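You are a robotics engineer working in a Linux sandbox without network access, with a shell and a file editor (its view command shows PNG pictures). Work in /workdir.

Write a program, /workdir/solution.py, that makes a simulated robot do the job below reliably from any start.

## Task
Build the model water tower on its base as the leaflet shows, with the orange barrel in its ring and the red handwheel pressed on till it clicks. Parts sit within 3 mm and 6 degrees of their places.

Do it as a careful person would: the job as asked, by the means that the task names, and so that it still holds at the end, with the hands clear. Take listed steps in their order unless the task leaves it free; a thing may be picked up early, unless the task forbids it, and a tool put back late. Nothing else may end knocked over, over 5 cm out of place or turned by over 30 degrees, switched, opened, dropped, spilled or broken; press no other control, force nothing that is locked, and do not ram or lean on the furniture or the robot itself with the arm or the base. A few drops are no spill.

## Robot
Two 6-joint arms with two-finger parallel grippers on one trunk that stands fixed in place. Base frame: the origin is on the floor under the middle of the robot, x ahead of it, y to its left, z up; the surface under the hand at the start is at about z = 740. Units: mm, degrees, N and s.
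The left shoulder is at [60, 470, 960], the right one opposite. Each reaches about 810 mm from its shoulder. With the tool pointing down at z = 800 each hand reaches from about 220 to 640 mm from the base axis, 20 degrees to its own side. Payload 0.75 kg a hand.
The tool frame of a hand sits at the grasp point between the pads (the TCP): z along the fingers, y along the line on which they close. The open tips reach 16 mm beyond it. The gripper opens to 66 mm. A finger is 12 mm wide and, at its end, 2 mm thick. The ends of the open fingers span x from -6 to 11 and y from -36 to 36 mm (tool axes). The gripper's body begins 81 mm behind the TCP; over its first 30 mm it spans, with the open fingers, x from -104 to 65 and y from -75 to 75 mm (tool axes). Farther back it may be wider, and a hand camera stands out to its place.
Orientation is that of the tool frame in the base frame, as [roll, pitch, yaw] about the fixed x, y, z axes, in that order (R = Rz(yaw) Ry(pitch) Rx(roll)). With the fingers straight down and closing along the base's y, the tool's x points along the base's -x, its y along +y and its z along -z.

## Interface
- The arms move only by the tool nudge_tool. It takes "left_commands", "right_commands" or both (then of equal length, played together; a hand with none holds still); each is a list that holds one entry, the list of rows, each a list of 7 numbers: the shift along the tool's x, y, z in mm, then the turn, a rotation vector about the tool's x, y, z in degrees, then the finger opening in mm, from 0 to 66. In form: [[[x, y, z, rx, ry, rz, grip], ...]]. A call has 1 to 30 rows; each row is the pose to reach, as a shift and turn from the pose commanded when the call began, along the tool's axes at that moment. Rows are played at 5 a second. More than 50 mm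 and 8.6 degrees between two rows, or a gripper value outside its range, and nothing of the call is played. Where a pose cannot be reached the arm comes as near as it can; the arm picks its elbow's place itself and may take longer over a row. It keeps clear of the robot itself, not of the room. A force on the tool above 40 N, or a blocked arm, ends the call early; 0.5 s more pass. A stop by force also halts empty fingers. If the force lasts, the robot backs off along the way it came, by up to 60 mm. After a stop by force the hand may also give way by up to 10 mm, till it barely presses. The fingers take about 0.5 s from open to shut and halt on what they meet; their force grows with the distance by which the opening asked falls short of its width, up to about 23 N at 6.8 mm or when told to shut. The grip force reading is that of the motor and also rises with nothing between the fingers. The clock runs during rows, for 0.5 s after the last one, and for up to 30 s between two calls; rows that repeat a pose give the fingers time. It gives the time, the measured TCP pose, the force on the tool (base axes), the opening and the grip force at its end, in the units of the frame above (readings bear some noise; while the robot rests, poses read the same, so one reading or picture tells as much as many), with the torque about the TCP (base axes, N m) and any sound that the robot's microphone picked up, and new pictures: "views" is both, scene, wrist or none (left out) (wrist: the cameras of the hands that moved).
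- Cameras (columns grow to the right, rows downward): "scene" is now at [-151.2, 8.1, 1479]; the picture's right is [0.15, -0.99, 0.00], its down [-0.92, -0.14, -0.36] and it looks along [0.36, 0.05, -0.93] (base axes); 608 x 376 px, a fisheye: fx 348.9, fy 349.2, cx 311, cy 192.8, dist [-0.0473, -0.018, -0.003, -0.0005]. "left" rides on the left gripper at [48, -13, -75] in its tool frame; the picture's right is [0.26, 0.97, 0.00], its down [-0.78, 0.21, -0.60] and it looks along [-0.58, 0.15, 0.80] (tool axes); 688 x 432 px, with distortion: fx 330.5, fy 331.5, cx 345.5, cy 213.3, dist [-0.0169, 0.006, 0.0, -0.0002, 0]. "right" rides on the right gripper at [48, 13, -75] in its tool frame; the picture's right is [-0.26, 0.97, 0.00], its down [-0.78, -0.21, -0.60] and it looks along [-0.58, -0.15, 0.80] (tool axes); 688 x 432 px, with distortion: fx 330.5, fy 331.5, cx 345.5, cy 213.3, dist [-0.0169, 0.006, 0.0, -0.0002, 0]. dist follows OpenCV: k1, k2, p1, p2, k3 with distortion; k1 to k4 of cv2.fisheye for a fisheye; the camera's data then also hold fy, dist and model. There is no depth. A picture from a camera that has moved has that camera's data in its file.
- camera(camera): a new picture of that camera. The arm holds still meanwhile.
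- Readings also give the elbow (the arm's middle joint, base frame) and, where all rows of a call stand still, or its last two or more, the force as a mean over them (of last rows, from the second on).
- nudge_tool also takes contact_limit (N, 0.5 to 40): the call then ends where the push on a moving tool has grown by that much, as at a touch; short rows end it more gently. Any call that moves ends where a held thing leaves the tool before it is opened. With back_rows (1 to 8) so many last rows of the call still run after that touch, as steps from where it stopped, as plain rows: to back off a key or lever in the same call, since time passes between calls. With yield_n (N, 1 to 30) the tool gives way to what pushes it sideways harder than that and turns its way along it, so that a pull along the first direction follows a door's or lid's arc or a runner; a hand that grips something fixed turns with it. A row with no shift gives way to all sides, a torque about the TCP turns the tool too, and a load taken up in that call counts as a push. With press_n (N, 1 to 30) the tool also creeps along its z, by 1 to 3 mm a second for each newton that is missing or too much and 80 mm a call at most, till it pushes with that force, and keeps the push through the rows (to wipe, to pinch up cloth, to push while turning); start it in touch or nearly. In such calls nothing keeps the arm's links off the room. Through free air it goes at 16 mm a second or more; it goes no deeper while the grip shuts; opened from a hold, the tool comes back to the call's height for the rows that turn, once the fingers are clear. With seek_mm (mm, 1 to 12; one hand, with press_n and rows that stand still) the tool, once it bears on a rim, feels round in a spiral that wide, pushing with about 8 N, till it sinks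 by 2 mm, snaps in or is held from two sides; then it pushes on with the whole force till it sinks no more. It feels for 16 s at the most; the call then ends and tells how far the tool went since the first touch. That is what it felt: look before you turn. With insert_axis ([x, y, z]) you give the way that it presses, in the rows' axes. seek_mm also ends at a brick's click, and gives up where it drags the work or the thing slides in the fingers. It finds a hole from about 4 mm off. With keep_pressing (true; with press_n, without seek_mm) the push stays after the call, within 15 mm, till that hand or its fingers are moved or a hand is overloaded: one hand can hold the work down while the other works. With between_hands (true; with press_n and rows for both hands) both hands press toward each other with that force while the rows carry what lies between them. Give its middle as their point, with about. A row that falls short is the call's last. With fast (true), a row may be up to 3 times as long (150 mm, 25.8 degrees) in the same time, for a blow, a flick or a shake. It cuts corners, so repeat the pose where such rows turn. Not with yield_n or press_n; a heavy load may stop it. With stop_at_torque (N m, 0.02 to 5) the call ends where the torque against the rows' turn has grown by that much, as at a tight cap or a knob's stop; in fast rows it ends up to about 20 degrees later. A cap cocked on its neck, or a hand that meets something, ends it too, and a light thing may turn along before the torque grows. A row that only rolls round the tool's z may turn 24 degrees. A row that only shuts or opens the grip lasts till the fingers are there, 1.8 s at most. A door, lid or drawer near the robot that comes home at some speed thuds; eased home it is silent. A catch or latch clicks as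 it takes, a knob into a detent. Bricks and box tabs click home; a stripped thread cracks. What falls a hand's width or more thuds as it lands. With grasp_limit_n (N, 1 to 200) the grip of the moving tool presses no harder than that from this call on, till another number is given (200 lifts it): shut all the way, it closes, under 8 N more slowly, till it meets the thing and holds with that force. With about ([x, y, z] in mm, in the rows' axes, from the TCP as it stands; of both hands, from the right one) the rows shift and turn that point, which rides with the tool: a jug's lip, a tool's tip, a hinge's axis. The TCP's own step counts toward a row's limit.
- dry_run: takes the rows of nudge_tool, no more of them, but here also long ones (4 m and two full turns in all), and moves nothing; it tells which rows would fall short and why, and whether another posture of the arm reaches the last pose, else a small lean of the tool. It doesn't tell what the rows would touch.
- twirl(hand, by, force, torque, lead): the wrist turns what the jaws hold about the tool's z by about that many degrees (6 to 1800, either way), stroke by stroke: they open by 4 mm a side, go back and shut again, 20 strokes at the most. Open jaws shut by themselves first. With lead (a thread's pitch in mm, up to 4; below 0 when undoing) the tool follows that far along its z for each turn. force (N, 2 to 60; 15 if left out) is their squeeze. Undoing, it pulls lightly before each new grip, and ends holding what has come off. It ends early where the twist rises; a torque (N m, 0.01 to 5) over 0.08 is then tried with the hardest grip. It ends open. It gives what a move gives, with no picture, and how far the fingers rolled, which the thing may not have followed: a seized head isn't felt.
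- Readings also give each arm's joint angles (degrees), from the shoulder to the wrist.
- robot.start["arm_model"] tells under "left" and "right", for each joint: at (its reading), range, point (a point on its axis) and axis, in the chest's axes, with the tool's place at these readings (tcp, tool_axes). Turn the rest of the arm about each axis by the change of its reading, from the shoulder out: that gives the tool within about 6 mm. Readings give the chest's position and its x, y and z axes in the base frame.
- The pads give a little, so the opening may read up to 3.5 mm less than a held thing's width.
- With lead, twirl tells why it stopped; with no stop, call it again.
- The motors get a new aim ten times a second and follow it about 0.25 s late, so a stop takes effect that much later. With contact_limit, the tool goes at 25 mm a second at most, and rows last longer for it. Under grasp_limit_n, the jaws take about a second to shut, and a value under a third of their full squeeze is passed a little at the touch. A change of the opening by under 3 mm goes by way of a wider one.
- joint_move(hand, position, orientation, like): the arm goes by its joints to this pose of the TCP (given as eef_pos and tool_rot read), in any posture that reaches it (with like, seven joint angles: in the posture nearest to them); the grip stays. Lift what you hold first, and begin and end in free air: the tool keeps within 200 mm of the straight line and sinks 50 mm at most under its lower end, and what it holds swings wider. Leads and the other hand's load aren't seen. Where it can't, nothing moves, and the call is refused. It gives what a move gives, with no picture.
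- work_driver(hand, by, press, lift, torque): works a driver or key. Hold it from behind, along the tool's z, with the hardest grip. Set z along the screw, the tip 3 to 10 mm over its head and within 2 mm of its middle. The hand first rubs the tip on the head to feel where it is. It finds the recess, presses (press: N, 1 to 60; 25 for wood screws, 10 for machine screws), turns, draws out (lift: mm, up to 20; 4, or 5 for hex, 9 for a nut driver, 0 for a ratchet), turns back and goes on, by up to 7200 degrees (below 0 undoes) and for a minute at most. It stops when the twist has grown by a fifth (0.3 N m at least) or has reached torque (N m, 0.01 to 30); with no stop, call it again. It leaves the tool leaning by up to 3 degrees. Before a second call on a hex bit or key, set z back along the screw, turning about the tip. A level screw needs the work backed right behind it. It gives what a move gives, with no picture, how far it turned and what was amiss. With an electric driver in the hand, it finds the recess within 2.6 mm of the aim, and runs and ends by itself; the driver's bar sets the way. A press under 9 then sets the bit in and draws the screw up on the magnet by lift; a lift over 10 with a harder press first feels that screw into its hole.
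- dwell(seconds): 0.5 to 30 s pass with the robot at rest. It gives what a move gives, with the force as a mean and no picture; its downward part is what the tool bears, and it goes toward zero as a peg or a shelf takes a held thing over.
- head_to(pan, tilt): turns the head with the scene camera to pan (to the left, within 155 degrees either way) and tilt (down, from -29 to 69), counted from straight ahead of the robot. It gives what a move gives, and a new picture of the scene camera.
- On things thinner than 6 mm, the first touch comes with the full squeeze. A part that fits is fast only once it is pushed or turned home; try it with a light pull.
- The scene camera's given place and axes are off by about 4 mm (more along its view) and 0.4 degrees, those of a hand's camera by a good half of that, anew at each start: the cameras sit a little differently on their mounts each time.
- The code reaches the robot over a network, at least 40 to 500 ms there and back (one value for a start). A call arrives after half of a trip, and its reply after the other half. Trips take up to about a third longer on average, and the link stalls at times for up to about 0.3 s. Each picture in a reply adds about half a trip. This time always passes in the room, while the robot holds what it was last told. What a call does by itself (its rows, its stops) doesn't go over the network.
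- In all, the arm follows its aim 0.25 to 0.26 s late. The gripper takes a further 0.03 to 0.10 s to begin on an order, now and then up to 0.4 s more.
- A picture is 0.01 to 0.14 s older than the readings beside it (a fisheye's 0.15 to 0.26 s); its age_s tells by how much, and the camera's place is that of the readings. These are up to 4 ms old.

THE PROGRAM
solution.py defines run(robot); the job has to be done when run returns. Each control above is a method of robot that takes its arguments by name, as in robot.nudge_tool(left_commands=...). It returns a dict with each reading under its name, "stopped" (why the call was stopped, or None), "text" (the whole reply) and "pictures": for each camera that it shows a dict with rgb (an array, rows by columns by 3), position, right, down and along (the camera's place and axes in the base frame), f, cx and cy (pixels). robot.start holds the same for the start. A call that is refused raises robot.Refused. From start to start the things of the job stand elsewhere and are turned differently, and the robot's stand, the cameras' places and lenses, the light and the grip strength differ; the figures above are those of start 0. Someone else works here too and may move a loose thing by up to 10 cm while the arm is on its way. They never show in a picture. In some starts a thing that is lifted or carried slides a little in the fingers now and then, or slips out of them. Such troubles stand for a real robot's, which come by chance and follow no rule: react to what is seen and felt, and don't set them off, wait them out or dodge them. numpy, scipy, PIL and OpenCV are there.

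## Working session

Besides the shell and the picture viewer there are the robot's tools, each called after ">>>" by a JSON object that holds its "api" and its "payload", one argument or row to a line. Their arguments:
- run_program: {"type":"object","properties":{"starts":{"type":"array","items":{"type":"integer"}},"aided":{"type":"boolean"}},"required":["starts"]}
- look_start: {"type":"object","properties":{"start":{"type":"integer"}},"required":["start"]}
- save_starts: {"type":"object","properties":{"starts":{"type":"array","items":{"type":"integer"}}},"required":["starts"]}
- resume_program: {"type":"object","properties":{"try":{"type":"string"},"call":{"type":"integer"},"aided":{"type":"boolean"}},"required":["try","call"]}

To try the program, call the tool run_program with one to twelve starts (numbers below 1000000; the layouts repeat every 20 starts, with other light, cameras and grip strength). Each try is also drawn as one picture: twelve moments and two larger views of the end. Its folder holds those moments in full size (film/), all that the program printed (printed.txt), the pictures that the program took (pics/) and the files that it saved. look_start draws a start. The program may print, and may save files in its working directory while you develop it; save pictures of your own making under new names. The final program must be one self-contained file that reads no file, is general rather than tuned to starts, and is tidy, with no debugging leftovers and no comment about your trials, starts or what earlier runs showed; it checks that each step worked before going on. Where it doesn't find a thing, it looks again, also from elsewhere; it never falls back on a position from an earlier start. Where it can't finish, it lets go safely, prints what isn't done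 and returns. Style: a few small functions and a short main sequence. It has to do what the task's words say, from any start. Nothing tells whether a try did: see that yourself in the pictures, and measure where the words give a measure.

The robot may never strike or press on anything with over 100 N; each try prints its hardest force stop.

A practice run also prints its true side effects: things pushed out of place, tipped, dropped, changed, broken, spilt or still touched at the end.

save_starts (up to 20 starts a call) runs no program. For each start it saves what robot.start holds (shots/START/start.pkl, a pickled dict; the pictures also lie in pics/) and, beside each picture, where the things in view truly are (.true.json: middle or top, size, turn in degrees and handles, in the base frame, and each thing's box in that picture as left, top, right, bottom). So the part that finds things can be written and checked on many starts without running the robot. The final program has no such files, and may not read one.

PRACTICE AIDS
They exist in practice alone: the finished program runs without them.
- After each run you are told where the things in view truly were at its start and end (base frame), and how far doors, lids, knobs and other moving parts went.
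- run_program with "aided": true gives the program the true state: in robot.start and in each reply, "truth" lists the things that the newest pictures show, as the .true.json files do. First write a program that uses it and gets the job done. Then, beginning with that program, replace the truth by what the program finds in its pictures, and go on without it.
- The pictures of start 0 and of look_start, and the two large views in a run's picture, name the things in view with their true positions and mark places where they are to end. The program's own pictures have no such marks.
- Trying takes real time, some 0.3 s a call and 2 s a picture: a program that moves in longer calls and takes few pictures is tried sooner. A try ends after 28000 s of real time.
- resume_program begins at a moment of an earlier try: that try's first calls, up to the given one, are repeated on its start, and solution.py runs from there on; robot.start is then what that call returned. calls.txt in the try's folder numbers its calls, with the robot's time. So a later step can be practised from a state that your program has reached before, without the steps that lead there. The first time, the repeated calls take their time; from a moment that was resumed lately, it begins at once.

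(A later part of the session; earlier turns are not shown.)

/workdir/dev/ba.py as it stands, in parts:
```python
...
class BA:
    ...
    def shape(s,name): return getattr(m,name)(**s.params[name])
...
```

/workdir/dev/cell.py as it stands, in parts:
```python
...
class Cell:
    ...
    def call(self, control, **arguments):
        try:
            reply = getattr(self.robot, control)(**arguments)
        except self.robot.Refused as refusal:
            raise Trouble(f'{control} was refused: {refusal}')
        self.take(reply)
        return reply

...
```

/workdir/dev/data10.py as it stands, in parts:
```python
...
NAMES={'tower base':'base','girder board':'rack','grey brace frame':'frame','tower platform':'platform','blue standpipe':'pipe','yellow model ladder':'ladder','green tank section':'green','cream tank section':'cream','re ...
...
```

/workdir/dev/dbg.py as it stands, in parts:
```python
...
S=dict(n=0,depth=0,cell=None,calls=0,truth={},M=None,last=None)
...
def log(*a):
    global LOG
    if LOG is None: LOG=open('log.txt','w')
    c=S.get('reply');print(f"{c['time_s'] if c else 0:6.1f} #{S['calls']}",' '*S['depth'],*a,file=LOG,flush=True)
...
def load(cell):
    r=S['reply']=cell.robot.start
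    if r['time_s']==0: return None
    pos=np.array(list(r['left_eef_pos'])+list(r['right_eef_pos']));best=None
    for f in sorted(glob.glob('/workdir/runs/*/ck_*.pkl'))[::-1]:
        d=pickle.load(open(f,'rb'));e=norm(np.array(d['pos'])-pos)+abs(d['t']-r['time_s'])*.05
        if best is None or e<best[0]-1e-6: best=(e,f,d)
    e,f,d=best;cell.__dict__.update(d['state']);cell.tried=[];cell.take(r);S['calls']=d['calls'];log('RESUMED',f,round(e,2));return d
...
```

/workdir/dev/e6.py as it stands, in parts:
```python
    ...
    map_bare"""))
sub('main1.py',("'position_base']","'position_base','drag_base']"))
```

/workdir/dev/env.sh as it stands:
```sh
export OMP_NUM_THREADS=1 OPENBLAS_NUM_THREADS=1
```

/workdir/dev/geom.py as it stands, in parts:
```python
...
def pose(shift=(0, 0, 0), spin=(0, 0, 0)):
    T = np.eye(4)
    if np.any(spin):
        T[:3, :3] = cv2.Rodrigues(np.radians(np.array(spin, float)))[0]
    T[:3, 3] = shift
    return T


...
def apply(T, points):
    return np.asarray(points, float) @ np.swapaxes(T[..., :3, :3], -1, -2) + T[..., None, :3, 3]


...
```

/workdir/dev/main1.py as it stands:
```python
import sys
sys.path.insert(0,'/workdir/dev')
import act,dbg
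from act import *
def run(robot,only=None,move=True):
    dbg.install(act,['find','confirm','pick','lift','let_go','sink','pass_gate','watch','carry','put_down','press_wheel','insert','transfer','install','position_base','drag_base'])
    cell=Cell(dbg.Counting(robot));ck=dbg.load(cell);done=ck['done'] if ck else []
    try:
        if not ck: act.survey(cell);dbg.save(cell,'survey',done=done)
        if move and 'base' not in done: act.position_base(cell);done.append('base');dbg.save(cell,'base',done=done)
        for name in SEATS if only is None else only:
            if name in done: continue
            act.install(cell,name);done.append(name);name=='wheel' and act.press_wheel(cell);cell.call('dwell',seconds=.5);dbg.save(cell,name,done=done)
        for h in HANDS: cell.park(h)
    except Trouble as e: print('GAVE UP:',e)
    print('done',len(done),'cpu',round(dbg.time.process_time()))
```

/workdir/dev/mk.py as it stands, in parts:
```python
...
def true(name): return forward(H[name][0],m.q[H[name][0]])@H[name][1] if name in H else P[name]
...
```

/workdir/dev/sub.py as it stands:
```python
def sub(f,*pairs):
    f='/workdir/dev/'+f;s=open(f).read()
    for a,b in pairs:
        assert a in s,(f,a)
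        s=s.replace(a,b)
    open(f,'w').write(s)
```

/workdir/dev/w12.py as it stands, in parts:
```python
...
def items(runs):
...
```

```bash
cd /workdir/dev; . ./env.sh; sed -n '/def truth_poses/,/^def /p' data10.py | head -30; python - <<'E'
import json
d=json.load(open('/workdir/shots/4/pics/000_scene.true.json'))
for t in d['things']: print({k:v for k,v in t.items() if k!='box'})
E
```

```text
def truth_poses(truth):
    out={};legs=[]
    for t in truth:
        name=NAMES.get(t['name'],'leg' if t['name']=='tower leg' else None)
        if name is None: continue
        T=pose(t['centre'],[0,0,t['yaw']+(90 if name=='rack' else 0)])
        if name=='barrel' and t['tilt']>60: T=T@turn(0,90)
        T=T@pose([0,{'base':8,'platform':6.5}.get(name,0),-t['size'][2]/2])
        if name=='leg': legs.append((T,t['tilt']))
        else: out[name]=(T,t['tilt'])
    for i,l in enumerate(legs): out[f'leg {i+1}']=l
    return out
def load10(n):
{'name': 'tower base', 'centre': [498.0, -5.0, 759.0], 'size': [201.0, 147.0, 39.0], 'yaw': -8.0, 'tilt': 0, 'foot_top_z': [740.0, 779.0]}
{'name': 'tower leg', 'centre': [587.0, 319.0, 805.0], 'size': [16.0, 16.0, 114.0], 'yaw': -93.0, 'tilt': 0, 'foot_top_z': [748.0, 862.0]}
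{'name': 'tower leg', 'centre': [584.0, 266.0, 805.0], 'size': [16.0, 16.0, 114.0], 'yaw': -93.0, 'tilt': 0, 'foot_top_z': [748.0, 862.0]}
{'name': 'tower leg', 'centre': [581.0, 213.0, 805.0], 'size': [16.0, 16.0, 114.0], 'yaw': -93.0, 'tilt': 0, 'foot_top_z': [748.0, 862.0]}
{'name': 'tower leg', 'centre': [578.0, 160.0, 805.0], 'size': [16.0, 16.0, 114.0], 'yaw': -93.0, 'tilt': 0, 'foot_top_z': [748.0, 862.0]}
{'name': 'grey brace frame', 'centre': [411.0, -187.0, 756.0], 'size': [88.0, 88.0, 18.0], 'yaw': -173.0, 'tilt': 7, 'foot_top_z': [740.0, 772.0]}
{'name': 'tower platform', 'centre': [547.0, -273.0, 766.0], 'size': [104.0, 117.0, 22.0], 'yaw': 75.0, 'tilt': 6, 'foot_top_z': [748.0, 784.0]}
{'name': 'blue standpipe', 'centre': [511.0, 304.0, 816.0], 'size': [10.0, 10.0, 137.0], 'yaw': -93.0, 'tilt': 0, 'foot_top_z': [748.0, 885.0]}
{'name': 'yellow model ladder', 'centre': [509.0, 203.0, 815.0], 'size': [22.0, 4.0, 135.0], 'yaw': -93.0, 'tilt': 3, 'foot_top_z': [748.0, 883.0]}
{'name': 'green tank section', 'centre': [447.0, -501.0, 761.0], 'size': [56.0, 56.0, 43.0], 'yaw': 79.0, 'tilt': 0, 'foot_top_z': [740.0, 783.0]}
{'name': 'cream tank section', 'centre': [353.0, -414.0, 761.0], 'size': [56.0, 56.0, 43.0], 'yaw': 2.0, 'tilt': 0, 'foot_top_z': [740.0, 783.0]}
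{'name': 'red tank roof', 'centre': [543.0, -478.0, 765.0], 'size': [60.0, 60.0, 41.0], 'yaw': -145.0, 'tilt': 9, 'foot_top_z': [738.0, 791.0]}
{'name': 'orange model barrel', 'centre': [343.0, 202.0, 756.0], 'size': [22.0, 22.0, 32.0], 'yaw': -165.0, 'tilt': 0, 'foot_top_z': [740.0, 772.0]}
{'name': 'red handwheel', 'centre': [399.0, 133.0, 750.0], 'size': [28.0, 28.0, 12.0], 'yaw': 87.0, 'tilt': 39, 'foot_top_z': [737.0, 764.0]}
{'name': 'tank board', 'centre': [512.0, -311.0, 748.0], 'size': [280.0, 250.0, 16.0], 'yaw': -90.0, 'tilt': 0, 'foot_top_z': [740.0, 756.0]}
{'name': 'rusty roadside barrier', 'centre': [655.0, 813.0, 752.0], 'size': [144.0, 36.0, 24.0], 'yaw': -86.0, 'tilt': 0, 'foot_top_z': [740.0, 764.0]}
```

```bash
cd /workdir/dev; . ./env.sh; cat >> dbg.py <<'E'
def verdict(cell):
    """aided runs only: the true errors of the parts against the base"""
    from data10 import NAMES
    M=S['M'];things=[]
    for cam in('scene',):
        cell.call('head_to',pan=0,tilt=48);things+=S.get('truth_now',[])
    B=[t for t in things if t['name']=='tower base']
    if not B: return
    B=M.pose(B[0]['centre'],(0,0,B[0]['yaw']))@M.pose((0,8,-19.5));bad=[]
    for name,seat in M.SEATS.items():
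        c=M.THINGS[name].shape.corners;mid=M.apply(B@seat.place,[(c.min(0)+c.max(0))/2])[0]
        ts=[t for t in things if NAMES.get(t['name'],'leg' if t['name']=='tower leg' else '')==name.split()[0]]
        if not ts: bad.append(f'{name} unseen');continue
        t=min(ts,key=lambda t:norm(t['centre']-mid));e=t['centre']-mid;log('TRUTH',name,e,t['tilt'])
        if norm(e)>2.4 or 3<t['tilt']<177: bad.append(f"{name} {e} t{t['tilt']}")
    print('TRUTH',bad or 'ok')
E
python - <<'E'
from sub import sub
sub('main1.py',("    print('done'","    if 'truth' in robot.start: dbg.verdict(cell)\n    print('done'"))
E
grep -n "^NAMES" data10.py; timeout 500 python mk.py 4 2>&1 | tail -5
```

```text
4:NAMES={'tower base':'base','girder board':'rack','grey brace frame':'frame','tower platform':'platform','blue standpipe':'pipe','yellow model ladder':'ladder','green tank section':'green','cream tank section':'cream','red tank roof':'roof','red handwheel':'wheel','orange model barrel':'barrel','water tower leaflet':'leaflet','tank board':'board'}
               ~~~~~~~~~~^^^^^^
  File "/workdir/dev/act.py", line 278, in survey
    map_bare_table(cell)
    ~~~~~~~~~~~~~~^^^^^^
TypeError: map_bare() missing 1 required positional argument: 'v'
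```

```bash
cd /workdir/dev; . ./env.sh; cat mk.py
```

```text
# dry run on the kinematic mock, with perfect sight: mk.py N
import sys,os,time,json
sys.path.insert(0,'/workdir/dev');n=int(sys.argv[1]);os.makedirs(f'/tmp/mk{n}',exist_ok=True);os.chdir(f'/tmp/mk{n}')
import cell,find,plan,act,main1,mock0,dbg,t2
from act import *
P=t2.layout(n);P.setdefault('wheel',pose((450,400,740)));P.setdefault('barrel',pose((450,440,740)));P['leaflet']=pose((770,0,740),(0,0,-89))
for k,T in dict(platform=(600,-380),frame=(580,-220),green=(360,-245),cream=(476,-506),roof=(364,-386)).items(): P.setdefault(k,pose((*T,745)))
if 'rack' not in P: P['rack']=pose((455,240,740));P.update({k:P['rack']@T for k,T in RACK_PLACES.items()})
bd=[t for cam in('scene','left','right') for t in json.load(open(f'/workdir/shots/{n}/pics/000_{cam}.true.json'))['things'] if t['name']=='tank board']
m=mock0.Mock(n);H={}
def true(name): return forward(H[name][0],m.q[H[name][0]])@H[name][1] if name in H else P[name]
def grip(s,h,g):
    T=forward(h,s.q[h]);mine=[k for k in H if H[k][0]==h]
    if g==0 and not mine:
        k=m.picking;H[k]=(h,inv(T)@P[k]);s.g[h]=m.w-1
    elif g>0:
        for k in mine:
            W=true(k);W=(W@THINGS[k].symmetries)[(W@THINGS[k].symmetries)[:,2,2].round(2).argmax()];del H[k];P[k]=raised(W,3 if k!='wheel' else 0) if W[2,3]>745 or k in RACK_PLACES else raised(W,740-W[2,3])
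            if k in SEATS and norm((W-P['base']@SEATS[k].place)[:2,3])<3: P[k]=raised(W,(P['base']@SEATS[k].place)[2,3]-W[2,3])
        s.g[h]=g
    if 'wheel' in H and true('wheel')[2,3]<769 and norm((true('wheel')-P['base']@SEATS['wheel'].place)[:2,3])<3: dbg.S['cell'].clicked=True
mock0.Mock.grip=grip
def nearest(name,T): 
    c=true(name)@THINGS[name].symmetries;return c[norm(twist(inv(T)@c),axis=1).argmin()]
def eye_of(c,v): return c.where(v.eye) if v.eye=='scene eye' else forward(v.eye[:-4],m.q[v.eye[:-4]])@MOUNT[v.eye[:-4]]
def measure(c,v,name,strict=False):
    prior=c.belief.between(v.eye,name);k=len(visible(v,THINGS[name].shape,prior,c.screens(v.eye,[name])));T=inv(eye_of(c,v))@nearest(name,c.where(name));dbg.S['fit']=(T,0,.6,k)
    if k<30: return None
    c.belief.update(v.eye,name,T,np.eye(6)*30);return True
Cell.measure=measure;Cell.measure_mount=lambda *a:None
def sightings(c,v,name,*a,**k): return [Sighting(.5,true(name),rough_spread(name,true(name),5),inv(eye_of(c,v))@true(name),np.eye(6))]
def map_bare(c,v):
    sc=[(THINGS[k].hulls,P[k]) for k in P if k!='base']+[([brick('wood',(-140,140),(-125,125),(-8,8)).hull],pose(b['centre'],(0,0,b['yaw']))) for b in bd[:1]]
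    pts=(BENCH+[0,0,5])[:,None];bare=np.min([h.gap(apply(inv(T),pts[:,0])) for hs,T in sc for h in hs],0)>1
    c.bare=GRID*cv2.distanceTransform(np.pad((bare&(BENCH[:,0]>240)).reshape(len(BENCH_X),-1).astype(np.uint8),1),cv2.DIST_L2,3)[1:-1,1:-1]
p=act.pick
def pick(c,h,name,g,*a): m.w,m.picking=g.width,name;return p(c,h,name,g,*a)
act.pick=pick;act.map_bare_table=map_bare
for o in(find,plan,act): o.sightings=sightings
class Light(View):
    def __init__(s,p,eye):
        s.rgb,s.eye=p['rgb'][:8,:8],eye;s.focal=np.array([p['f'],p['fy']]);s.centre=np.array([p['cx'],p['cy']]);s.dist,s.fisheye=p['dist'],p['model']=='fisheye';s.size=np.array(p['rgb'].shape[1::-1]);s.white=0
    def balance(s,p): pass
cell.View=Light
main1.run(m);L=open('log.txt').read().splitlines()
print(n,'sim',round(m.t),'calls',m.calls,'pics',m.npics,*[w[3][:3]+w[-1][:0]+('~' if 'STOP' in w else '')+':'+[x for x in w if x in HANDS][0][0]+w[w.index('lean')+1] for w in map(str.split,L) if w[2]=='plan'])
```

```bash
cd /workdir/dev; . ./env.sh; sed -i 's/^def map_bare(c,v):/def map_bare(c):\n    overview(c)/; s/act.map_bare_table=map_bare/act.map_bare_table=plan.map_bare_table=map_bare/' mk.py; (timeout 500 python mk.py 4 2>&1 | tail -4) & (timeout 500 python mk.py 11 2>&1 | tail -4); wait; cat ../solution.py
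```

```text
TRUTH ['leg 1 [119.5 187.7  -7. ] t0', 'leg 2 [109.5 116.4  -7. ] t0', 'leg 3 [ 48.2 197.7  -7. ] t0', 'leg 4 [ 38.2 126.4  -7. ] t0', 'frame [ -88.1 -189.9  -60.6] t7', 'platform [  48.8 -269.5 -103.5] t6', 'ladder [ 18.  258.   -7.6] t3', 'pipe [ 11.9 301.1  -7.5] t0', 'green [ -52.1 -503.9 -124.1] t0', 'cream [-146.1 -416.9 -160.1] t0', 'roof [  43.9 -480.9 -190.9] t9', 'wheel [-169.   170.1  -26. ] t39', 'barrel [-78.  223.4 -14.6] t0']
done 14 cpu 68
4 sim 842 calls 389 pics 200 bas:l30 leg:l20 leg:l10 leg:l30 leg:l20 fra:r20 pla:r20 lad:l50 pip:l30 gre:r20 cre:r20 roo:r30 whe:r40 bar:l30
TRUTH ['leg 1 [ -7.4 152.   -7. ] t0', 'leg 2 [-13.7 223.7  -7. ] t0', 'leg 3 [ 64.3 158.2  -7. ] t0', 'leg 4 [ 58. 230.  -7.] t0', 'frame [  -6.7 -151.   -53.6] t10', 'platform [  99.9 -352.5 -108.5] t11', 'ladder [-39.6 173.7  -7.5] t3', 'pipe [-44.7 332.   -7.5] t0', 'green [-168.7 -161.  -116.1] t0', 'cream [ -65.7 -437.  -160.1] t0', 'roof [-110.7 -285.  -187.9] t0', 'wheel [-110.6   28.5  -30. ] t0', 'barrel [ 25.6 321.7 -19.6] t90']
done 14 cpu 76
11 sim 862 calls 403 pics 206 bas:r30 leg:l30 leg:l40 leg:l20 leg:l40 fra:r30 pla~:r10 pla:r30 lad:l30 pip:l40 gre:r30 cre:r30 roo:r40 whe:r30 bar:l50
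import sys
sys.path.insert(0, '/workdir/dev')
import main1


def run(robot):
    main1.run(robot)
```

>>> {"api": "run_program", "payload": {
  "starts": [60,61,62,63,66,72,74,75,76,77,78,79],
  "aided": true
}}

```text
start 60: the program ran to its end; ended at 1071 s after 579 calls; force stops 0; side effects: none; picture: runs/024_start60/film.png
truly, at the start (base frame, mm): tower base middle [412.0, -24.0, 759.0], turned -164.0 degrees; tower leg middle [530.0, 320.0, 805.0], turned -90.0 degrees; tower leg middle [530.0, 267.0, 805.0], turned -90.0 degrees; tower leg middle [530.0, 214.0, 805.0], turned -90.0 degrees; tower leg middle [530.0, 161.0, 805.0], turned -90.0 degrees; grey brace frame middle [545.0, -214.0, 761.0], turned -14.0 degrees; tower platform middle [568.0, -357.0, 767.0], turned -160.0 degrees; blue standpipe middle [455.0, 300.0, 816.0], turned -90.0 degrees; yellow model ladder middle [459.0, 200.0, 815.0], turned -90.0 degrees; green tank section middle [367.0, -301.0, 769.0], turned -34.0 degrees; cream tank section middle [409.0, -504.0, 761.0], turned -4.0 degrees; red tank roof middle [336.0, -403.0, 768.0], turned -71.0 degrees; orange model barrel middle [579.0, 278.0, 756.0], turned -121.0 degrees; red handwheel middle [456.0, 108.0, 746.0], turned 87.0 degrees; tank board middle [450.0, -289.0, 748.0], turned -86.0 degrees; girder board middle [455.0, 240.0, 753.0], turned -90.0 degrees
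truly, at the end (base frame, mm): tower base middle [413.0, -24.0, 759.0], turned -164.0 degrees; tower leg middle [392.0, -76.0, 811.0], turned -74.0 degrees; tower leg middle [371.0, -7.0, 811.0], turned 106.0 degrees; tower leg middle [461.0, -56.0, 811.0], turned -74.0 degrees; tower leg middle [441.0, 13.0, 811.0], turned -73.0 degrees; grey brace frame middle [416.0, -31.0, 816.0], turned 16.0 degrees; tower platform middle [414.0, -25.0, 869.0], turned -164.0 degrees; blue standpipe middle [416.0, -31.0, 822.0], turned 138.0 degrees; yellow model ladder middle [400.0, 25.0, 821.0], turned -164.0 degrees; green tank section middle [417.0, -31.0, 884.0], turned -94.0 degrees; cream tank section middle [416.0, -31.0, 920.0], turned -63.0 degrees; red tank roof middle [416.0, -31.0, 955.0], turned -146.0 degrees; orange model barrel middle [478.0, 22.0, 770.0], turned 105.0 degrees; red handwheel middle [336.0, -23.0, 776.0], turned -149.0 degrees; tank board middle [450.0, -289.0, 748.0], turned -86.0 degrees; girder board middle [454.0, 240.0, 753.0], turned -90.0 degrees
TRUTH ok
done 14 cpu 137

start 61: the program ran to its end; ended at 1741 s after 926 calls; force stops 0; side effects: none; picture: runs/024_start61/film.png
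truly, at the start (base frame, mm): tower base middle [531.0, 25.0, 759.0], turned 3.0 degrees; tower leg middle [580.0, 320.0, 805.0], turned -90.0 degrees; tower leg middle [580.0, 267.0, 805.0], turned -90.0 degrees; tower leg middle [580.0, 214.0, 805.0], turned -90.0 degrees; tower leg middle [580.0, 161.0, 805.0], turned -90.0 degrees; grey brace frame middle [582.0, -218.0, 762.0], turned -56.0 degrees; tower platform middle [605.0, -383.0, 767.0], turned 104.0 degrees; blue standpipe middle [505.0, 300.0, 816.0], turned -90.0 degrees; yellow model ladder middle [509.0, 200.0, 815.0], turned -90.0 degrees; green tank section middle [359.0, -245.0, 766.0], turned -102.0 degrees; cream tank section middle [476.0, -506.0, 761.0], turned 106.0 degrees; red tank roof middle [364.0, -386.0, 766.0], turned 63.0 degrees; orange model barrel middle [413.0, 421.0, 756.0], turned 65.0 degrees; red handwheel middle [497.0, 398.0, 746.0], turned 176.0 degrees; tank board middle [505.0, -310.0, 748.0], turned -90.0 degrees; rusty roadside barrier middle [655.0, 813.0, 752.0], turned -86.0 degrees
truly, at the end (base frame, mm): tower base middle [394.0, 13.0, 759.0], turned -83.0 degrees; tower leg middle [371.0, -25.0, 811.0], turned -83.0 degrees; grey brace frame middle [402.0, 15.0, 816.0], turned 7.0 degrees; tower platform middle [396.0, 15.0, 869.0], turned -82.0 degrees; yellow model ladder middle [344.0, 8.0, 821.0], turned -83.0 degrees; green tank section middle [403.0, 16.0, 884.0], turned 175.0 degrees; cream tank section middle [403.0, 16.0, 920.0], turned -47.0 degrees; red tank roof middle [403.0, 17.0, 955.0], turned -107.0 degrees; orange model barrel middle [413.0, 421.0, 756.0], turned 65.0 degrees; red handwheel middle [603.0, 393.0, 746.0], turned 179.0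 degrees; tank board middle [504.0, -311.0, 748.0], turned -90.0 degrees; girder board middle [504.0, 243.0, 753.0], turned -90.0 degrees
the ladder is not where it should be; trying again
there is no clear way for the left arm; trying again
there is no clear way for the left arm; trying again
there is no clear way for the left arm; trying again
there is no clear way for the left arm; trying again
there is no clear way for the left arm; trying again
there is no clear way for the left arm; trying again
the wheel is not where it should be; trying again
there is no clear way for the left arm; trying again
there is no clear way for the left arm; trying again
there is no clear way for the left arm; trying again
there is no clear way for the left arm; trying again
there is no clear way for the left arm; trying again
GAVE UP: the wheel could not be fitted
TRUTH ['leg 2 [  8.72 -70.09  -0.95] t0', 'pipe unseen', 'green [ 1.06  2.03 -1.1 ] t0', 'cream [ 1.06  2.03 -1.1 ] t0', 'roof [ 1.06  3.03 -0.9 ] t0', 'wheel [221.84 455.93 -30.  ] t0', 'barrel [ 54.82 337.84 -14.6 ] t0']
done 12 cpu 399

start 62: the program ran to its end; ended at 1146 s after 660 calls; force stops 0; side effects: none; picture: runs/024_start62/film.png
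truly, at the start (base frame, mm): tower base middle [508.0, -89.0, 759.0], turned -180.0 degrees; tower leg middle [528.0, 249.0, 805.0], turned -89.0 degrees; tower leg middle [529.0, 196.0, 805.0], turned -89.0 degrees; tower leg middle [530.0, 143.0, 805.0], turned -89.0 degrees; tower leg middle [531.0, 90.0, 805.0], turned -89.0 degrees; grey brace frame middle [470.0, -293.0, 763.0], turned 111.0 degrees; tower platform middle [545.0, -442.0, 767.0], turned -111.0 degrees; blue standpipe middle [453.0, 227.0, 816.0], turned -89.0 degrees; yellow model ladder middle [459.0, 128.0, 815.0], turned -89.0 degrees; green tank section middle [337.0, -119.0, 761.0], turned 36.0 degrees; cream tank section middle [308.0, -364.0, 768.0], turned -100.0 degrees; red tank roof middle [406.0, -500.0, 768.0], turned 100.0 degrees; orange model barrel middle [442.0, 86.0, 764.0], turned -86.0 degrees; red handwheel middle [296.0, 42.0, 746.0], turned 8.0 degrees; girder board middle [454.0, 167.0, 753.0], turned -89.0 degrees; tank board middle [443.0, -373.0, 748.0], turned -90.0 degrees
truly, at the end (base frame, mm): tower base middle [460.0, -55.0, 759.0], turned -154.0 degrees; tower leg middle [448.0, -110.0, 811.0], turned -64.0 degrees; tower leg middle [416.0, -44.0, 811.0], turned -64.0 degrees; tower leg middle [512.0, -78.0, 811.0], turned -64.0 degrees; tower leg middle [481.0, -13.0, 811.0], turned -64.0 degrees; grey brace frame middle [464.0, -61.0, 816.0], turned 26.0 degrees; tower platform middle [461.0, -55.0, 869.0], turned -154.0 degrees; blue standpipe middle [464.0, -61.0, 822.0], turned -154.0 degrees; yellow model ladder middle [439.0, -9.0, 821.0], turned -154.0 degrees; green tank section middle [464.0, -62.0, 884.0], turned 120.0 degrees; cream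 tank section middle [464.0, -62.0, 920.0], turned 56.0 degrees; red tank roof middle [463.0, -62.0, 955.0], turned -144.0 degrees; orange model barrel middle [516.0, 2.0, 770.0], turned -59.0 degrees; red handwheel middle [385.0, -67.0, 776.0], turned -100.0 degrees; tank board middle [443.0, -373.0, 748.0], turned -90.0 degrees; girder board middle [451.0, 170.0, 753.0], turned -89.0 degrees
TRUTH ok
done 14 cpu 187

start 63: the program ran to its end; ended at 1320 s after 722 calls; force stops 0; side effects: none; picture: runs/024_start63/film.png
truly, at the start (base frame, mm): tower base middle [394.0, -76.0, 759.0], turned -105.0 degrees; tower leg middle [480.0, 270.0, 805.0], turned -90.0 degrees; tower leg middle [480.0, 217.0, 805.0], turned -90.0 degrees; tower leg middle [480.0, 164.0, 805.0], turned -90.0 degrees; tower leg middle [480.0, 111.0, 805.0], turned -90.0 degrees; grey brace frame middle [450.0, -307.0, 765.0], turned 21.0 degrees; tower platform middle [460.0, -542.0, 756.0], turned -2.0 degrees; blue standpipe middle [405.0, 250.0, 816.0], turned -90.0 degrees; yellow model ladder middle [409.0, 150.0, 815.0], turned -90.0 degrees; green tank section middle [335.0, -267.0, 769.0], turned -90.0 degrees; cream tank section middle [334.0, -386.0, 769.0], turned 91.0 degrees; red tank roof middle [343.0, -511.0, 767.0], turned -80.0 degrees; orange model barrel middle [535.0, 143.0, 751.0], turned -87.0 degrees; red handwheel middle [526.0, 202.0, 747.0], turned 98.0 degrees; rusty roadside barrier middle [555.0, 763.0, 752.0], turned -86.0 degrees; tank board middle [410.0, -362.0, 748.0], turned -90.0 degrees
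truly, at the end (base frame, mm): tower base middle [393.0, -76.0, 759.0], turned -105.0 degrees; tower leg middle [427.0, -121.0, 811.0], turned -15.0 degrees; tower leg middle [357.0, -103.0, 811.0], turned 75.0 degrees; tower leg middle [445.0, -51.0, 811.0], turned -15.0 degrees; tower leg middle [376.0, -33.0, 811.0], turned -15.0 degrees; grey brace frame middle [401.0, -77.0, 816.0], turned -15.0 degrees; tower platform middle [395.0, -76.0, 869.0], turned -105.0 degrees; blue standpipe middle [401.0, -77.0, 822.0], turned 11.0 degrees; yellow model ladder middle [345.0, -62.0, 821.0], turned 75.0 degrees; green tank section middle [401.0, -77.0, 884.0], turned 166.0 degrees; cream tank section middle [402.0, -77.0, 920.0], turned 16.0 degrees; red tank roof middle [401.0, -77.0, 955.0], turned 180.0 degrees; orange model barrel middle [387.0, 4.0, 770.0], turned 21.0 degrees; red handwheel middle [353.0, -141.0, 776.0], turned 147.0 degrees; tank board middle [410.0, -362.0, 748.0], turned -90.0 degrees; girder board middle [405.0, 190.0, 753.0], turned -90.0 degrees
the left arm cannot reach far enough; trying again
there is no way to grip the ladder; trying again
the ladder is not where it should be; trying again
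TRUTH ok
done 14 cpu 254

start 66: the program ran to its end; ended at 1357 s after 703 calls; force stops 0; side effects: none; picture: runs/024_start66/film.png
truly, at the start (base frame, mm): tower base middle [438.0, -17.0, 759.0], turned -92.0 degrees; tower leg middle [480.0, 320.0, 805.0], turned -90.0 degrees; tower leg middle [480.0, 267.0, 805.0], turned -90.0 degrees; tower leg middle [480.0, 214.0, 805.0], turned -90.0 degrees; tower leg middle [480.0, 161.0, 805.0], turned -90.0 degrees; grey brace frame middle [392.0, -190.0, 761.0], turned -64.0 degrees; tower platform middle [506.0, -378.0, 767.0], turned -26.0 degrees; blue standpipe middle [405.0, 300.0, 816.0], turned -90.0 degrees; yellow model ladder middle [409.0, 200.0, 815.0], turned -90.0 degrees; green tank section middle [299.0, 57.0, 761.0], turned 142.0 degrees; cream tank section middle [304.0, -361.0, 769.0], turned 98.0 degrees; red tank roof middle [304.0, -493.0, 760.0], turned 92.0 degrees; orange model barrel middle [546.0, 189.0, 751.0], turned -86.0 degrees; red handwheel middle [430.0, 120.0, 747.0], turned 113.0 degrees; girder board middle [405.0, 240.0, 753.0], turned -90.0 degrees; tank board middle [405.0, -310.0, 748.0], turned -90.0 degrees
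truly, at the end (base frame, mm): tower base middle [439.0, -17.0, 759.0], turned -92.0 degrees; tower leg middle [482.0, -54.0, 811.0], turned -92.0 degrees; tower leg middle [410.0, -51.0, 811.0], turned 88.0 degrees; tower leg middle [484.0, 18.0, 811.0], turned 88.0 degrees; tower leg middle [412.0, 21.0, 811.0], turned 178.0 degrees; grey brace frame middle [447.0, -16.0, 816.0], turned -92.0 degrees; tower platform middle [441.0, -17.0, 869.0], turned -92.0 degrees; blue standpipe middle [447.0, -16.0, 822.0], turned 147.0 degrees; yellow model ladder middle [389.0, -14.0, 821.0], turned -92.0 degrees; green tank section middle [448.0, -17.0, 884.0], turned -160.0 degrees; cream tank section middle [448.0, -17.0, 920.0], turned -98.0 degrees; red tank roof middle [448.0, -16.0, 955.0], turned -90.0 degrees; orange model barrel middle [415.0, 59.0, 770.0], turned 31.0 degrees; red handwheel middle [414.0, -89.0, 776.0], turned 126.0 degrees; tank board middle [405.0, -310.0, 748.0], turned -90.0 degrees; girder board middle [406.0, 246.0, 753.0], turned -88.0 degrees
TRUTH ok
done 14 cpu 201

start 72: the program ran to its end; ended at 1365 s after 655 calls; force stops 0; side effects: none; picture: runs/024_start72/film.png
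truly, at the start (base frame, mm): tower base middle [451.0, -14.0, 759.0], turned 45.0 degrees; tower leg middle [611.0, 341.0, 805.0], turned -90.0 degrees; tower leg middle [611.0, 288.0, 805.0], turned -90.0 degrees; tower leg middle [610.0, 182.0, 805.0], turned -90.0 degrees; grey brace frame middle [507.0, -264.0, 763.0], turned -166.0 degrees; tower platform middle [555.0, -412.0, 766.0], turned -129.0 degrees; blue standpipe middle [536.0, 321.0, 816.0], turned -90.0 degrees; yellow model ladder middle [539.0, 221.0, 815.0], turned -90.0 degrees; green tank section middle [412.0, -228.0, 769.0], turned -87.0 degrees; cream tank section middle [418.0, -323.0, 769.0], turned -87.0 degrees; red tank roof middle [365.0, -432.0, 767.0], turned -38.0 degrees; orange model barrel middle [535.0, 258.0, 764.0], turned -77.0 degrees; red handwheel middle [458.0, 284.0, 754.0], turned 28.0 degrees; rusty roadside barrier middle [655.0, 813.0, 752.0], turned -86.0 degrees; tank board middle [493.0, -319.0, 748.0], turned -87.0 degrees; green rag middle [677.0, 526.0, 761.0], its own corners [[682.0, 586.0, 742.0], [595.0, 551.0, 742.0], [752.0, 547.0, 764.0], [779.0, 538.0, 741.0]], 24% lying open
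truly, at the end (base frame, mm): tower base middle [451.0, -16.0, 759.0], turned 45.0 degrees; tower leg middle [445.0, 40.0, 811.0], turned -46.0 degrees; tower leg middle [496.0, -11.0, 811.0], turned -46.0 degrees; tower leg middle [394.0, -10.0, 811.0], turned -136.0 degrees; tower leg middle [445.0, -62.0, 811.0], turned -46.0 degrees; grey brace frame middle [445.0, -11.0, 816.0], turned 45.0 degrees; tower platform middle [449.0, -15.0, 869.0], turned 45.0 degrees; blue standpipe middle [445.0, -11.0, 822.0], turned 162.0 degrees; yellow model ladder middle [486.0, -53.0, 822.0], turned -135.0 degrees; green tank section middle [444.0, -10.0, 884.0], turned -177.0 degrees; cream tank section middle [444.0, -11.0, 920.0], turned -176.0 degrees; red tank roof middle [444.0, -11.0, 955.0], turned -129.0 degrees; orange model barrel middle [417.0, -87.0, 770.0], turned -2.0 degrees; tank board middle [493.0, -319.0, 748.0], turned -87.0 degrees; girder board middle [534.0, 262.0, 753.0], turned -90.0 degrees
TRUTH ok
done 14 cpu 203

start 74: the program ran to its end; ended at 1350 s after 705 calls; force stops 0; side effects: none; picture: runs/024_start74/film.png
truly, at the start (base frame, mm): tower base middle [526.0, -27.0, 759.0], turned -93.0 degrees; tower leg middle [607.0, 319.0, 805.0], turned -93.0 degrees; tower leg middle [604.0, 266.0, 805.0], turned -93.0 degrees; tower leg middle [600.0, 214.0, 805.0], turned -93.0 degrees; tower leg middle [597.0, 161.0, 805.0], turned -93.0 degrees; grey brace frame middle [505.0, -226.0, 762.0], turned 109.0 degrees; tower platform middle [591.0, -440.0, 763.0], turned 97.0 degrees; blue standpipe middle [531.0, 304.0, 816.0], turned -93.0 degrees; yellow model ladder middle [528.0, 204.0, 815.0], turned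 -93.0 degrees; green tank section middle [360.0, -352.0, 766.0], turned -174.0 degrees; cream tank section middle [369.0, -116.0, 761.0], turned 130.0 degrees; red tank roof middle [397.0, -437.0, 768.0], turned -109.0 degrees; orange model barrel middle [554.0, 133.0, 764.0], turned 74.0 degrees; red handwheel middle [359.0, 174.0, 746.0], turned 164.0 degrees; tank board middle [508.0, -332.0, 748.0], turned -86.0 degrees; rusty roadside barrier middle [655.0, 813.0, 752.0], turned -86.0 degrees
truly, at the end (base frame, mm): tower base middle [501.0, 8.0, 759.0], turned -106.0 degrees; tower leg middle [534.0, -38.0, 811.0], turned -16.0 degrees; tower leg middle [465.0, -18.0, 811.0], turned -17.0 degrees; tower leg middle [554.0, 31.0, 811.0], turned -17.0 degrees; tower leg middle [485.0, 51.0, 811.0], turned -106.0 degrees; grey brace frame middle [509.0, 7.0, 816.0], turned -16.0 degrees; tower platform middle [504.0, 9.0, 869.0], turned -106.0 degrees; blue standpipe middle [509.0, 6.0, 822.0], turned 162.0 degrees; yellow model ladder middle [453.0, 23.0, 821.0], turned -106.0 degrees; green tank section middle [510.0, 6.0, 884.0], turned 82.0 degrees; cream tank section middle [510.0, 7.0, 920.0], turned -141.0 degrees; red tank roof middle [510.0, 7.0, 955.0], turned 130.0 degrees; orange model barrel middle [496.0, 87.0, 770.0], turned 41.0 degrees; red handwheel middle [460.0, -56.0, 776.0], turned 88.0 degrees; tank board middle [509.0, -332.0, 748.0], turned -86.0 degrees; girder board middle [527.0, 243.0, 753.0], turned -93.0 degrees
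TRUTH ok
done 14 cpu 189

start 75: the program ran to its end; ended at 1254 s after 666 calls; force stops 0; side effects: none; picture: runs/024_start75/film.png
truly, at the start (base frame, mm): tower base middle [452.0, -22.0, 759.0], turned -97.0 degrees; tower leg middle [580.0, 320.0, 805.0], turned -90.0 degrees; tower leg middle [580.0, 267.0, 805.0], turned -90.0 degrees; tower leg middle [580.0, 214.0, 805.0], turned -90.0 degrees; tower leg middle [580.0, 161.0, 805.0], turned -90.0 degrees; grey brace frame middle [534.0, -213.0, 762.0], turned 42.0 degrees; tower platform middle [540.0, -449.0, 760.0], turned -178.0 degrees; blue standpipe middle [505.0, 300.0, 816.0], turned -90.0 degrees; yellow model ladder middle [509.0, 200.0, 815.0], turned -90.0 degrees; green tank section middle [394.0, -221.0, 769.0], turned 66.0 degrees; cream tank section middle [423.0, -336.0, 769.0], turned 25.0 degrees; red tank roof middle [418.0, -476.0, 765.0], turned 7.0 degrees; orange model barrel middle [391.0, 114.0, 751.0], turned -4.0 degrees; tank board middle [505.0, -310.0, 748.0], turned -90.0 degrees; rusty roadside barrier middle [655.0, 813.0, 752.0], turned -86.0 degrees; green rag middle [677.0, 526.0, 761.0], its own corners [[682.0, 586.0, 742.0], [595.0, 551.0, 742.0], [752.0, 547.0, 764.0], [779.0, 538.0, 741.0]], 24% lying open
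truly, at the end (base frame, mm): tower base middle [452.0, -22.0, 759.0], turned -97.0 degrees; tower leg middle [491.0, -63.0, 811.0], turned -7.0 degrees; tower leg middle [420.0, -53.0, 811.0], turned -7.0 degrees; tower leg middle [500.0, 9.0, 811.0], turned -7.0 degrees; tower leg middle [429.0, 18.0, 811.0], turned 173.0 degrees; grey brace frame middle [460.0, -22.0, 816.0], turned -7.0 degrees; tower platform middle [454.0, -22.0, 869.0], turned -97.0 degrees; blue standpipe middle [460.0, -22.0, 822.0], turned 142.0 degrees; yellow model ladder middle [402.0, -15.0, 821.0], turned -97.0 degrees; green tank section middle [461.0, -23.0, 884.0], turned -17.0 degrees; cream tank section middle [462.0, -23.0, 920.0], turned -28.0 degrees; red tank roof middle [462.0, -23.0, 955.0], turned 148.0 degrees; orange model barrel middle [435.0, 56.0, 770.0], turned 168.0 degrees; red handwheel middle [421.0, -92.0, 776.0], turned -39.0 degrees; tank board middle [505.0, -310.0, 748.0], turned -90.0 degrees; girder board middle [504.0, 241.0, 753.0], turned -90.0 degrees
TRUTH ok
done 14 cpu 187

start 76: the program ran to its end; ended at 1188 s after 676 calls; force stops 0; side effects: none; picture: runs/024_start76/film.png
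truly, at the start (base frame, mm): tower base middle [506.0, -1.0, 759.0], turned -81.0 degrees; tower leg middle [530.0, 323.0, 805.0], turned -91.0 degrees; tower leg middle [529.0, 270.0, 805.0], turned -91.0 degrees; tower leg middle [529.0, 217.0, 805.0], turned -91.0 degrees; tower leg middle [528.0, 164.0, 805.0], turned -91.0 degrees; grey brace frame middle [541.0, -237.0, 763.0], turned -108.0 degrees; tower platform middle [563.0, -419.0, 761.0], turned -26.0 degrees; blue standpipe middle [455.0, 304.0, 816.0], turned -91.0 degrees; yellow model ladder middle [457.0, 203.0, 815.0], turned -91.0 degrees; green tank section middle [327.0, -159.0, 766.0], turned 119.0 degrees; cream tank section middle [401.0, -257.0, 769.0], turned -67.0 degrees; red tank roof middle [418.0, -510.0, 760.0], turned 60.0 degrees; orange model barrel middle [438.0, 394.0, 756.0], turned 115.0 degrees; red handwheel middle [364.0, 135.0, 754.0], turned 91.0 degrees; tank board middle [460.0, -297.0, 748.0], turned -84.0 degrees; girder board middle [454.0, 244.0, 753.0], turned -91.0 degrees
truly, at the end (base frame, mm): tower base middle [461.0, 3.0, 759.0], turned -108.0 degrees; tower leg middle [492.0, -44.0, 811.0], turned -18.0 degrees; tower leg middle [424.0, -22.0, 811.0], turned 162.0 degrees; tower leg middle [514.0, 25.0, 811.0], turned -18.0 degrees; tower leg middle [445.0, 47.0, 811.0], turned -18.0 degrees; grey brace frame middle [469.0, 2.0, 816.0], turned -18.0 degrees; tower platform middle [463.0, 4.0, 869.0], turned -108.0 degrees; blue standpipe middle [469.0, 2.0, 822.0], turned -18.0 degrees; yellow model ladder middle [413.0, 19.0, 821.0], turned -109.0 degrees; green tank section middle [470.0, 2.0, 884.0], turned 28.0 degrees; cream tank section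 middle [470.0, 2.0, 920.0], turned 110.0 degrees; red tank roof middle [469.0, 3.0, 955.0], turned -167.0 degrees; orange model barrel middle [458.0, 83.0, 770.0], turned -52.0 degrees; red handwheel middle [418.0, -60.0, 776.0], turned 120.0 degrees; tank board middle [459.0, -297.0, 748.0], turned -84.0 degrees; girder board middle [454.0, 243.0, 753.0], turned -90.0 degrees
the ladder is not where it should be; trying again
TRUTH ['roof [ 0.39  2.47 -0.9 ] t0']
done 14 cpu 189

start 77: the program crashed; ended at 1828 s after 720 calls; force stops 0; side effects: tower deck on the floor; picture: runs/024_start77/film.png
truly, at the start (base frame, mm): tower base middle [547.0, -27.0, 759.0], turned -178.0 degrees; tower leg middle [580.0, 320.0, 805.0], turned -90.0 degrees; tower leg middle [580.0, 267.0, 805.0], turned -90.0 degrees; tower leg middle [580.0, 161.0, 805.0], turned -90.0 degrees; grey brace frame middle [553.0, -204.0, 763.0], turned 168.0 degrees; tower platform middle [549.0, -384.0, 767.0], turned -166.0 degrees; blue standpipe middle [505.0, 300.0, 816.0], turned -90.0 degrees; yellow model ladder middle [509.0, 200.0, 815.0], turned -90.0 degrees; green tank section middle [410.0, -208.0, 769.0], turned -7.0 degrees; cream tank section middle [439.0, -343.0, 769.0], turned 8.0 degrees; red tank roof middle [398.0, -471.0, 765.0], turned -30.0 degrees; orange model barrel middle [372.0, 190.0, 756.0], turned -21.0 degrees; tank board middle [505.0, -310.0, 748.0], turned -90.0 degrees
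truly, at the end (base frame, mm): tower base middle [416.0, 26.0, 759.0], turned -172.0 degrees; tower leg middle [387.0, -22.0, 811.0], turned -82.0 degrees; tower leg middle [377.0, 49.0, 811.0], turned 8.0 degrees; tower leg middle [458.0, -13.0, 811.0], turned -82.0 degrees; tower leg middle [449.0, 59.0, 811.0], turned -82.0 degrees; grey brace frame middle [418.0, 18.0, 816.0], turned -172.0 degrees; blue standpipe middle [504.0, 300.0, 816.0], turned -90.0 degrees; yellow model ladder middle [407.0, 85.0, 793.0], turned 177.0 degrees; green tank section middle [444.0, -270.0, 769.0], turned -7.0 degrees; cream tank section middle [439.0, -343.0, 769.0], turned 8.0 degrees; red tank roof middle [398.0, -471.0, 765.0], turned -30.0 degrees; orange model barrel middle [372.0, 190.0, 756.0], turned -21.0 degrees; girder board middle [504.0, 240.0, 753.0], turned -90.0 degrees; water tower leaflet middle [809.0, 61.0, 873.0], turned -86.0 degrees; tank board middle [505.0, -310.0, 748.0], turned -90.0 degrees
e=done)
    ~~~~~~~~~~~^^^^^^^^^^^
  File "/workdir/dev/dbg.py", line 24, in g
    r=f(*a,**k)
  File "/workdir/dev/act.py", line 231, in install
    (find if other == 'rack' else locate)(cell, other)
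    ~~~~~~~~~~~~~~~~~~~~~~~~~~~~~~~~~~~~~^^^^^^^^^^^^^
  File "/workdir/dev/find.py", line 211, in locate
    if not (find(cell, name) or find(cell, name)):
            ~~~~^^^^^^^^^^^^
  File "/workdir/dev/dbg.py", line 24, in g
    r=f(*a,**k)
  File "/workdir/dev/find.py", line 204, in find
    if any(confirm(cell, name, guess) for guess in guesses_for(cell, name)):
       ~~~^^^^^^^^^^^^^^^^^^^^^^^^^^^^^^^^^^^^^^^^^^^^^^^^^^^^^^^^^^^^^^^^^
  File "/workdir/dev/find.py", line 204, in <genexpr>
    if any(confirm(cell, name, guess) for guess in guesses_for(cell, name)):
           ~~~~~~~^^^^^^^^^^^^^^^^^^^
  File "/workdir/dev/dbg.py", line 24, in g
    r=f(*a,**k)
  File "/workdir/dev/find.py", line 158, in confirm
    for view in views_of(cell, name, 4):
                ~~~~~~~~^^^^^^^^^^^^^^^
  File "/workdir/dev/find.py", line 147, in views_of
    view = close_up(cell, apply(cell.where(name), thinned(shape.points, 16)), cell.family(name), hands,
                    distance=150 + 0.7 * shape.radius, elevation=elevation, unlike=sights)
  File "/workdir/dev/find.py", line 138, in close_up
    cell.travel(hand, q)
    ~~~~~~~~~~~^^^^^^^^^
  File "/workdir/dev/dbg.py", line 24, in g
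    r=f(*a,**k)
  File "/workdir/dev/cell.py", line 248, in travel
    self.follow(hand, np.array(path))
    ~~~~~~~~~~~^^^^^^^^^^^^^^^^^^^^^^
  File "/workdir/dev/cell.py", line 168, in follow
    self.play(hand, [*inverse(hand, shifted(forward(hand, commands), circle)), commands[-1]] if shake else commands)
    ~~~~~~~~~^^^^^^^^^^^^^^^^^^^^^^^^^^^^^^^^^^^^^^^^^^^^^^^^^^^^^^^^^^^^^^^^^^^^^^^^^^^^^^^^^^^^^^^^^^^^^^^^^^^^^^^
  File "/workdir/dev/dbg.py", line 72, in play2
    try: play(s,hand,commands,**k)
         ~~~~^^^^^^^^^^^^^^^^^^^^^
  File "/workdir/dev/cell.py", line 143, in play
    stopped = self.call('nudge_tool', **{hand + '_commands': [rows.tolist()]})['stopped']
              ~~~~~~~~~^^^^^^^^^^^^^^^^^^^^^^^^^^^^^^^^^^^^^^^^^^^^^^^^^^^^^^^
  File "/workdir/dev/cell.py", line 72, in call
    reply = getattr(self.robot, control)(**arguments)
  File "/workdir/dev/dbg.py", line 38, in g
    if S['calls']>1200 or time.process_time()>600: raise SystemError('call cap')
                                                   ^^^^^^^^^^^^^^^^^^^^^^^^^^^^^
SystemError: call cap

start 78: the program ran to its end; ended at 2260 s after 948 calls; force stops 0; side effects: none; picture: runs/024_start78/film.png
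truly, at the start (base frame, mm): tower base middle [467.0, -58.0, 759.0], turned 1.0 degrees; tower leg middle [607.0, 322.0, 805.0], turned -97.0 degrees; tower leg middle [601.0, 270.0, 805.0], turned -97.0 degrees; tower leg middle [594.0, 217.0, 805.0], turned -97.0 degrees; tower leg middle [588.0, 165.0, 805.0], turned -97.0 degrees; grey brace frame middle [532.0, -214.0, 764.0], turned 32.0 degrees; tower platform middle [638.0, -405.0, 762.0], turned 170.0 degrees; blue standpipe middle [530.0, 312.0, 816.0], turned -97.0 degrees; yellow model ladder middle [522.0, 212.0, 815.0], turned -97.0 degrees; green tank section middle [368.0, -182.0, 766.0], turned 91.0 degrees; cream tank section middle [420.0, -318.0, 769.0], turned -88.0 degrees; red tank roof middle [407.0, -432.0, 768.0], turned 171.0 degrees; orange model barrel middle [447.0, 345.0, 764.0], turned 76.0 degrees; red handwheel middle [483.0, 140.0, 751.0], turned -19.0 degrees; tank board middle [495.0, -316.0, 748.0], turned -88.0 degrees
truly, at the end (base frame, mm): tower base middle [439.0, -27.0, 759.0], turned -12.0 degrees; tower leg middle [482.0, 9.0, 811.0], turned -12.0 degrees; tower leg middle [467.0, -61.0, 811.0], turned -13.0 degrees; tower leg middle [412.0, 24.0, 811.0], turned 168.0 degrees; tower leg middle [397.0, -46.0, 811.0], turned -102.0 degrees; grey brace frame middle [440.0, -18.0, 816.0], turned -12.0 degrees; tower platform middle [439.0, -24.0, 869.0], turned -12.0 degrees; blue standpipe middle [440.0, -19.0, 822.0], turned 136.0 degrees; yellow model ladder middle [428.0, -76.0, 821.0], turned 168.0 degrees; green tank section middle [440.0, -18.0, 884.0], turned 3.0 degrees; cream tank section middle [440.0, -18.0, 920.0], turned -161.0 degrees; red tank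 roof middle [440.0, -18.0, 955.0], turned -35.0 degrees; orange model barrel middle [445.0, 345.0, 764.0], turned 76.0 degrees; red handwheel middle [369.0, 121.0, 746.0], turned -49.0 degrees; tank board middle [495.0, -316.0, 748.0], turned -88.0 degrees; girder board middle [522.0, 253.0, 753.0], turned -97.0 degrees
there is no clear way for the right arm; trying again
there is no clear way for the right arm; trying again
there is no clear way for the right arm; trying again
there is no clear way for the right arm; trying again
there is no clear way for the right arm; trying again
the wheel does not come down; trying again
the wheel does not come down; trying again
there is no clear way for the right arm; trying again
the wheel does not come down; trying again
there is no clear way for the right arm; trying again
the wheel does not come down; trying again
GAVE UP: the wheel could not be fitted
TRUTH ['wheel [-137.61  184.86  -30.  ] t0', 'barrel [ 84.   383.02  -6.6 ] t0']
done 12 cpu 447

start 79: the program ran to its end; ended at 1380 s after 739 calls; force stops 0; side effects: none; picture: runs/024_start79/film.png
truly, at the start (base frame, mm): tower base middle [475.0, -9.0, 759.0], turned -33.0 degrees; tower leg middle [530.0, 320.0, 805.0], turned -90.0 degrees; tower leg middle [530.0, 267.0, 805.0], turned -90.0 degrees; tower leg middle [530.0, 214.0, 805.0], turned -90.0 degrees; tower leg middle [530.0, 161.0, 805.0], turned -90.0 degrees; grey brace frame middle [435.0, -210.0, 762.0], turned -154.0 degrees; tower platform middle [604.0, -403.0, 761.0], turned -95.0 degrees; blue standpipe middle [455.0, 300.0, 816.0], turned -90.0 degrees; yellow model ladder middle [459.0, 200.0, 815.0], turned -90.0 degrees; green tank section middle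 [320.0, -182.0, 766.0], turned -176.0 degrees; cream tank section middle [321.0, -323.0, 768.0], turned 158.0 degrees; red tank roof middle [392.0, -493.0, 760.0], turned 0.0 degrees; orange model barrel middle [608.0, 271.0, 756.0], turned -29.0 degrees; red handwheel middle [606.0, 218.0, 746.0], turned 73.0 degrees; girder board middle [455.0, 240.0, 753.0], turned -90.0 degrees; tank board middle [455.0, -310.0, 748.0], turned -90.0 degrees
truly, at the end (base frame, mm): tower base middle [430.0, -13.0, 759.0], turned -24.0 degrees; tower leg middle [480.0, 12.0, 811.0], turned -25.0 degrees; tower leg middle [450.0, -53.0, 811.0], turned -25.0 degrees; tower leg middle [415.0, 42.0, 811.0], turned 65.0 degrees; tower leg middle [385.0, -24.0, 811.0], turned -25.0 degrees; grey brace frame middle [433.0, -6.0, 816.0], turned 65.0 degrees; tower platform middle [430.0, -12.0, 869.0], turned -24.0 degrees; blue standpipe middle [432.0, -6.0, 822.0], turned -27.0 degrees; yellow model ladder middle [409.0, -59.0, 821.0], turned 156.0 degrees; green tank section middle [433.0, -6.0, 884.0], turned 51.0 degrees; cream tank section middle [434.0, -6.0, 920.0], turned 42.0 degrees; red tank roof middle [434.0, -6.0, 955.0], turned -85.0 degrees; orange model barrel middle [351.0, -7.0, 770.0], turned -68.0 degrees; red handwheel middle [487.0, -64.0, 776.0], turned 12.0 degrees; tank board middle [455.0, -310.0, 748.0], turned -90.0 degrees; girder board middle [453.0, 242.0, 753.0], turned -89.0 degrees
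the wheel is not where it should be; trying again
TRUTH ok
done 14 cpu 204
```

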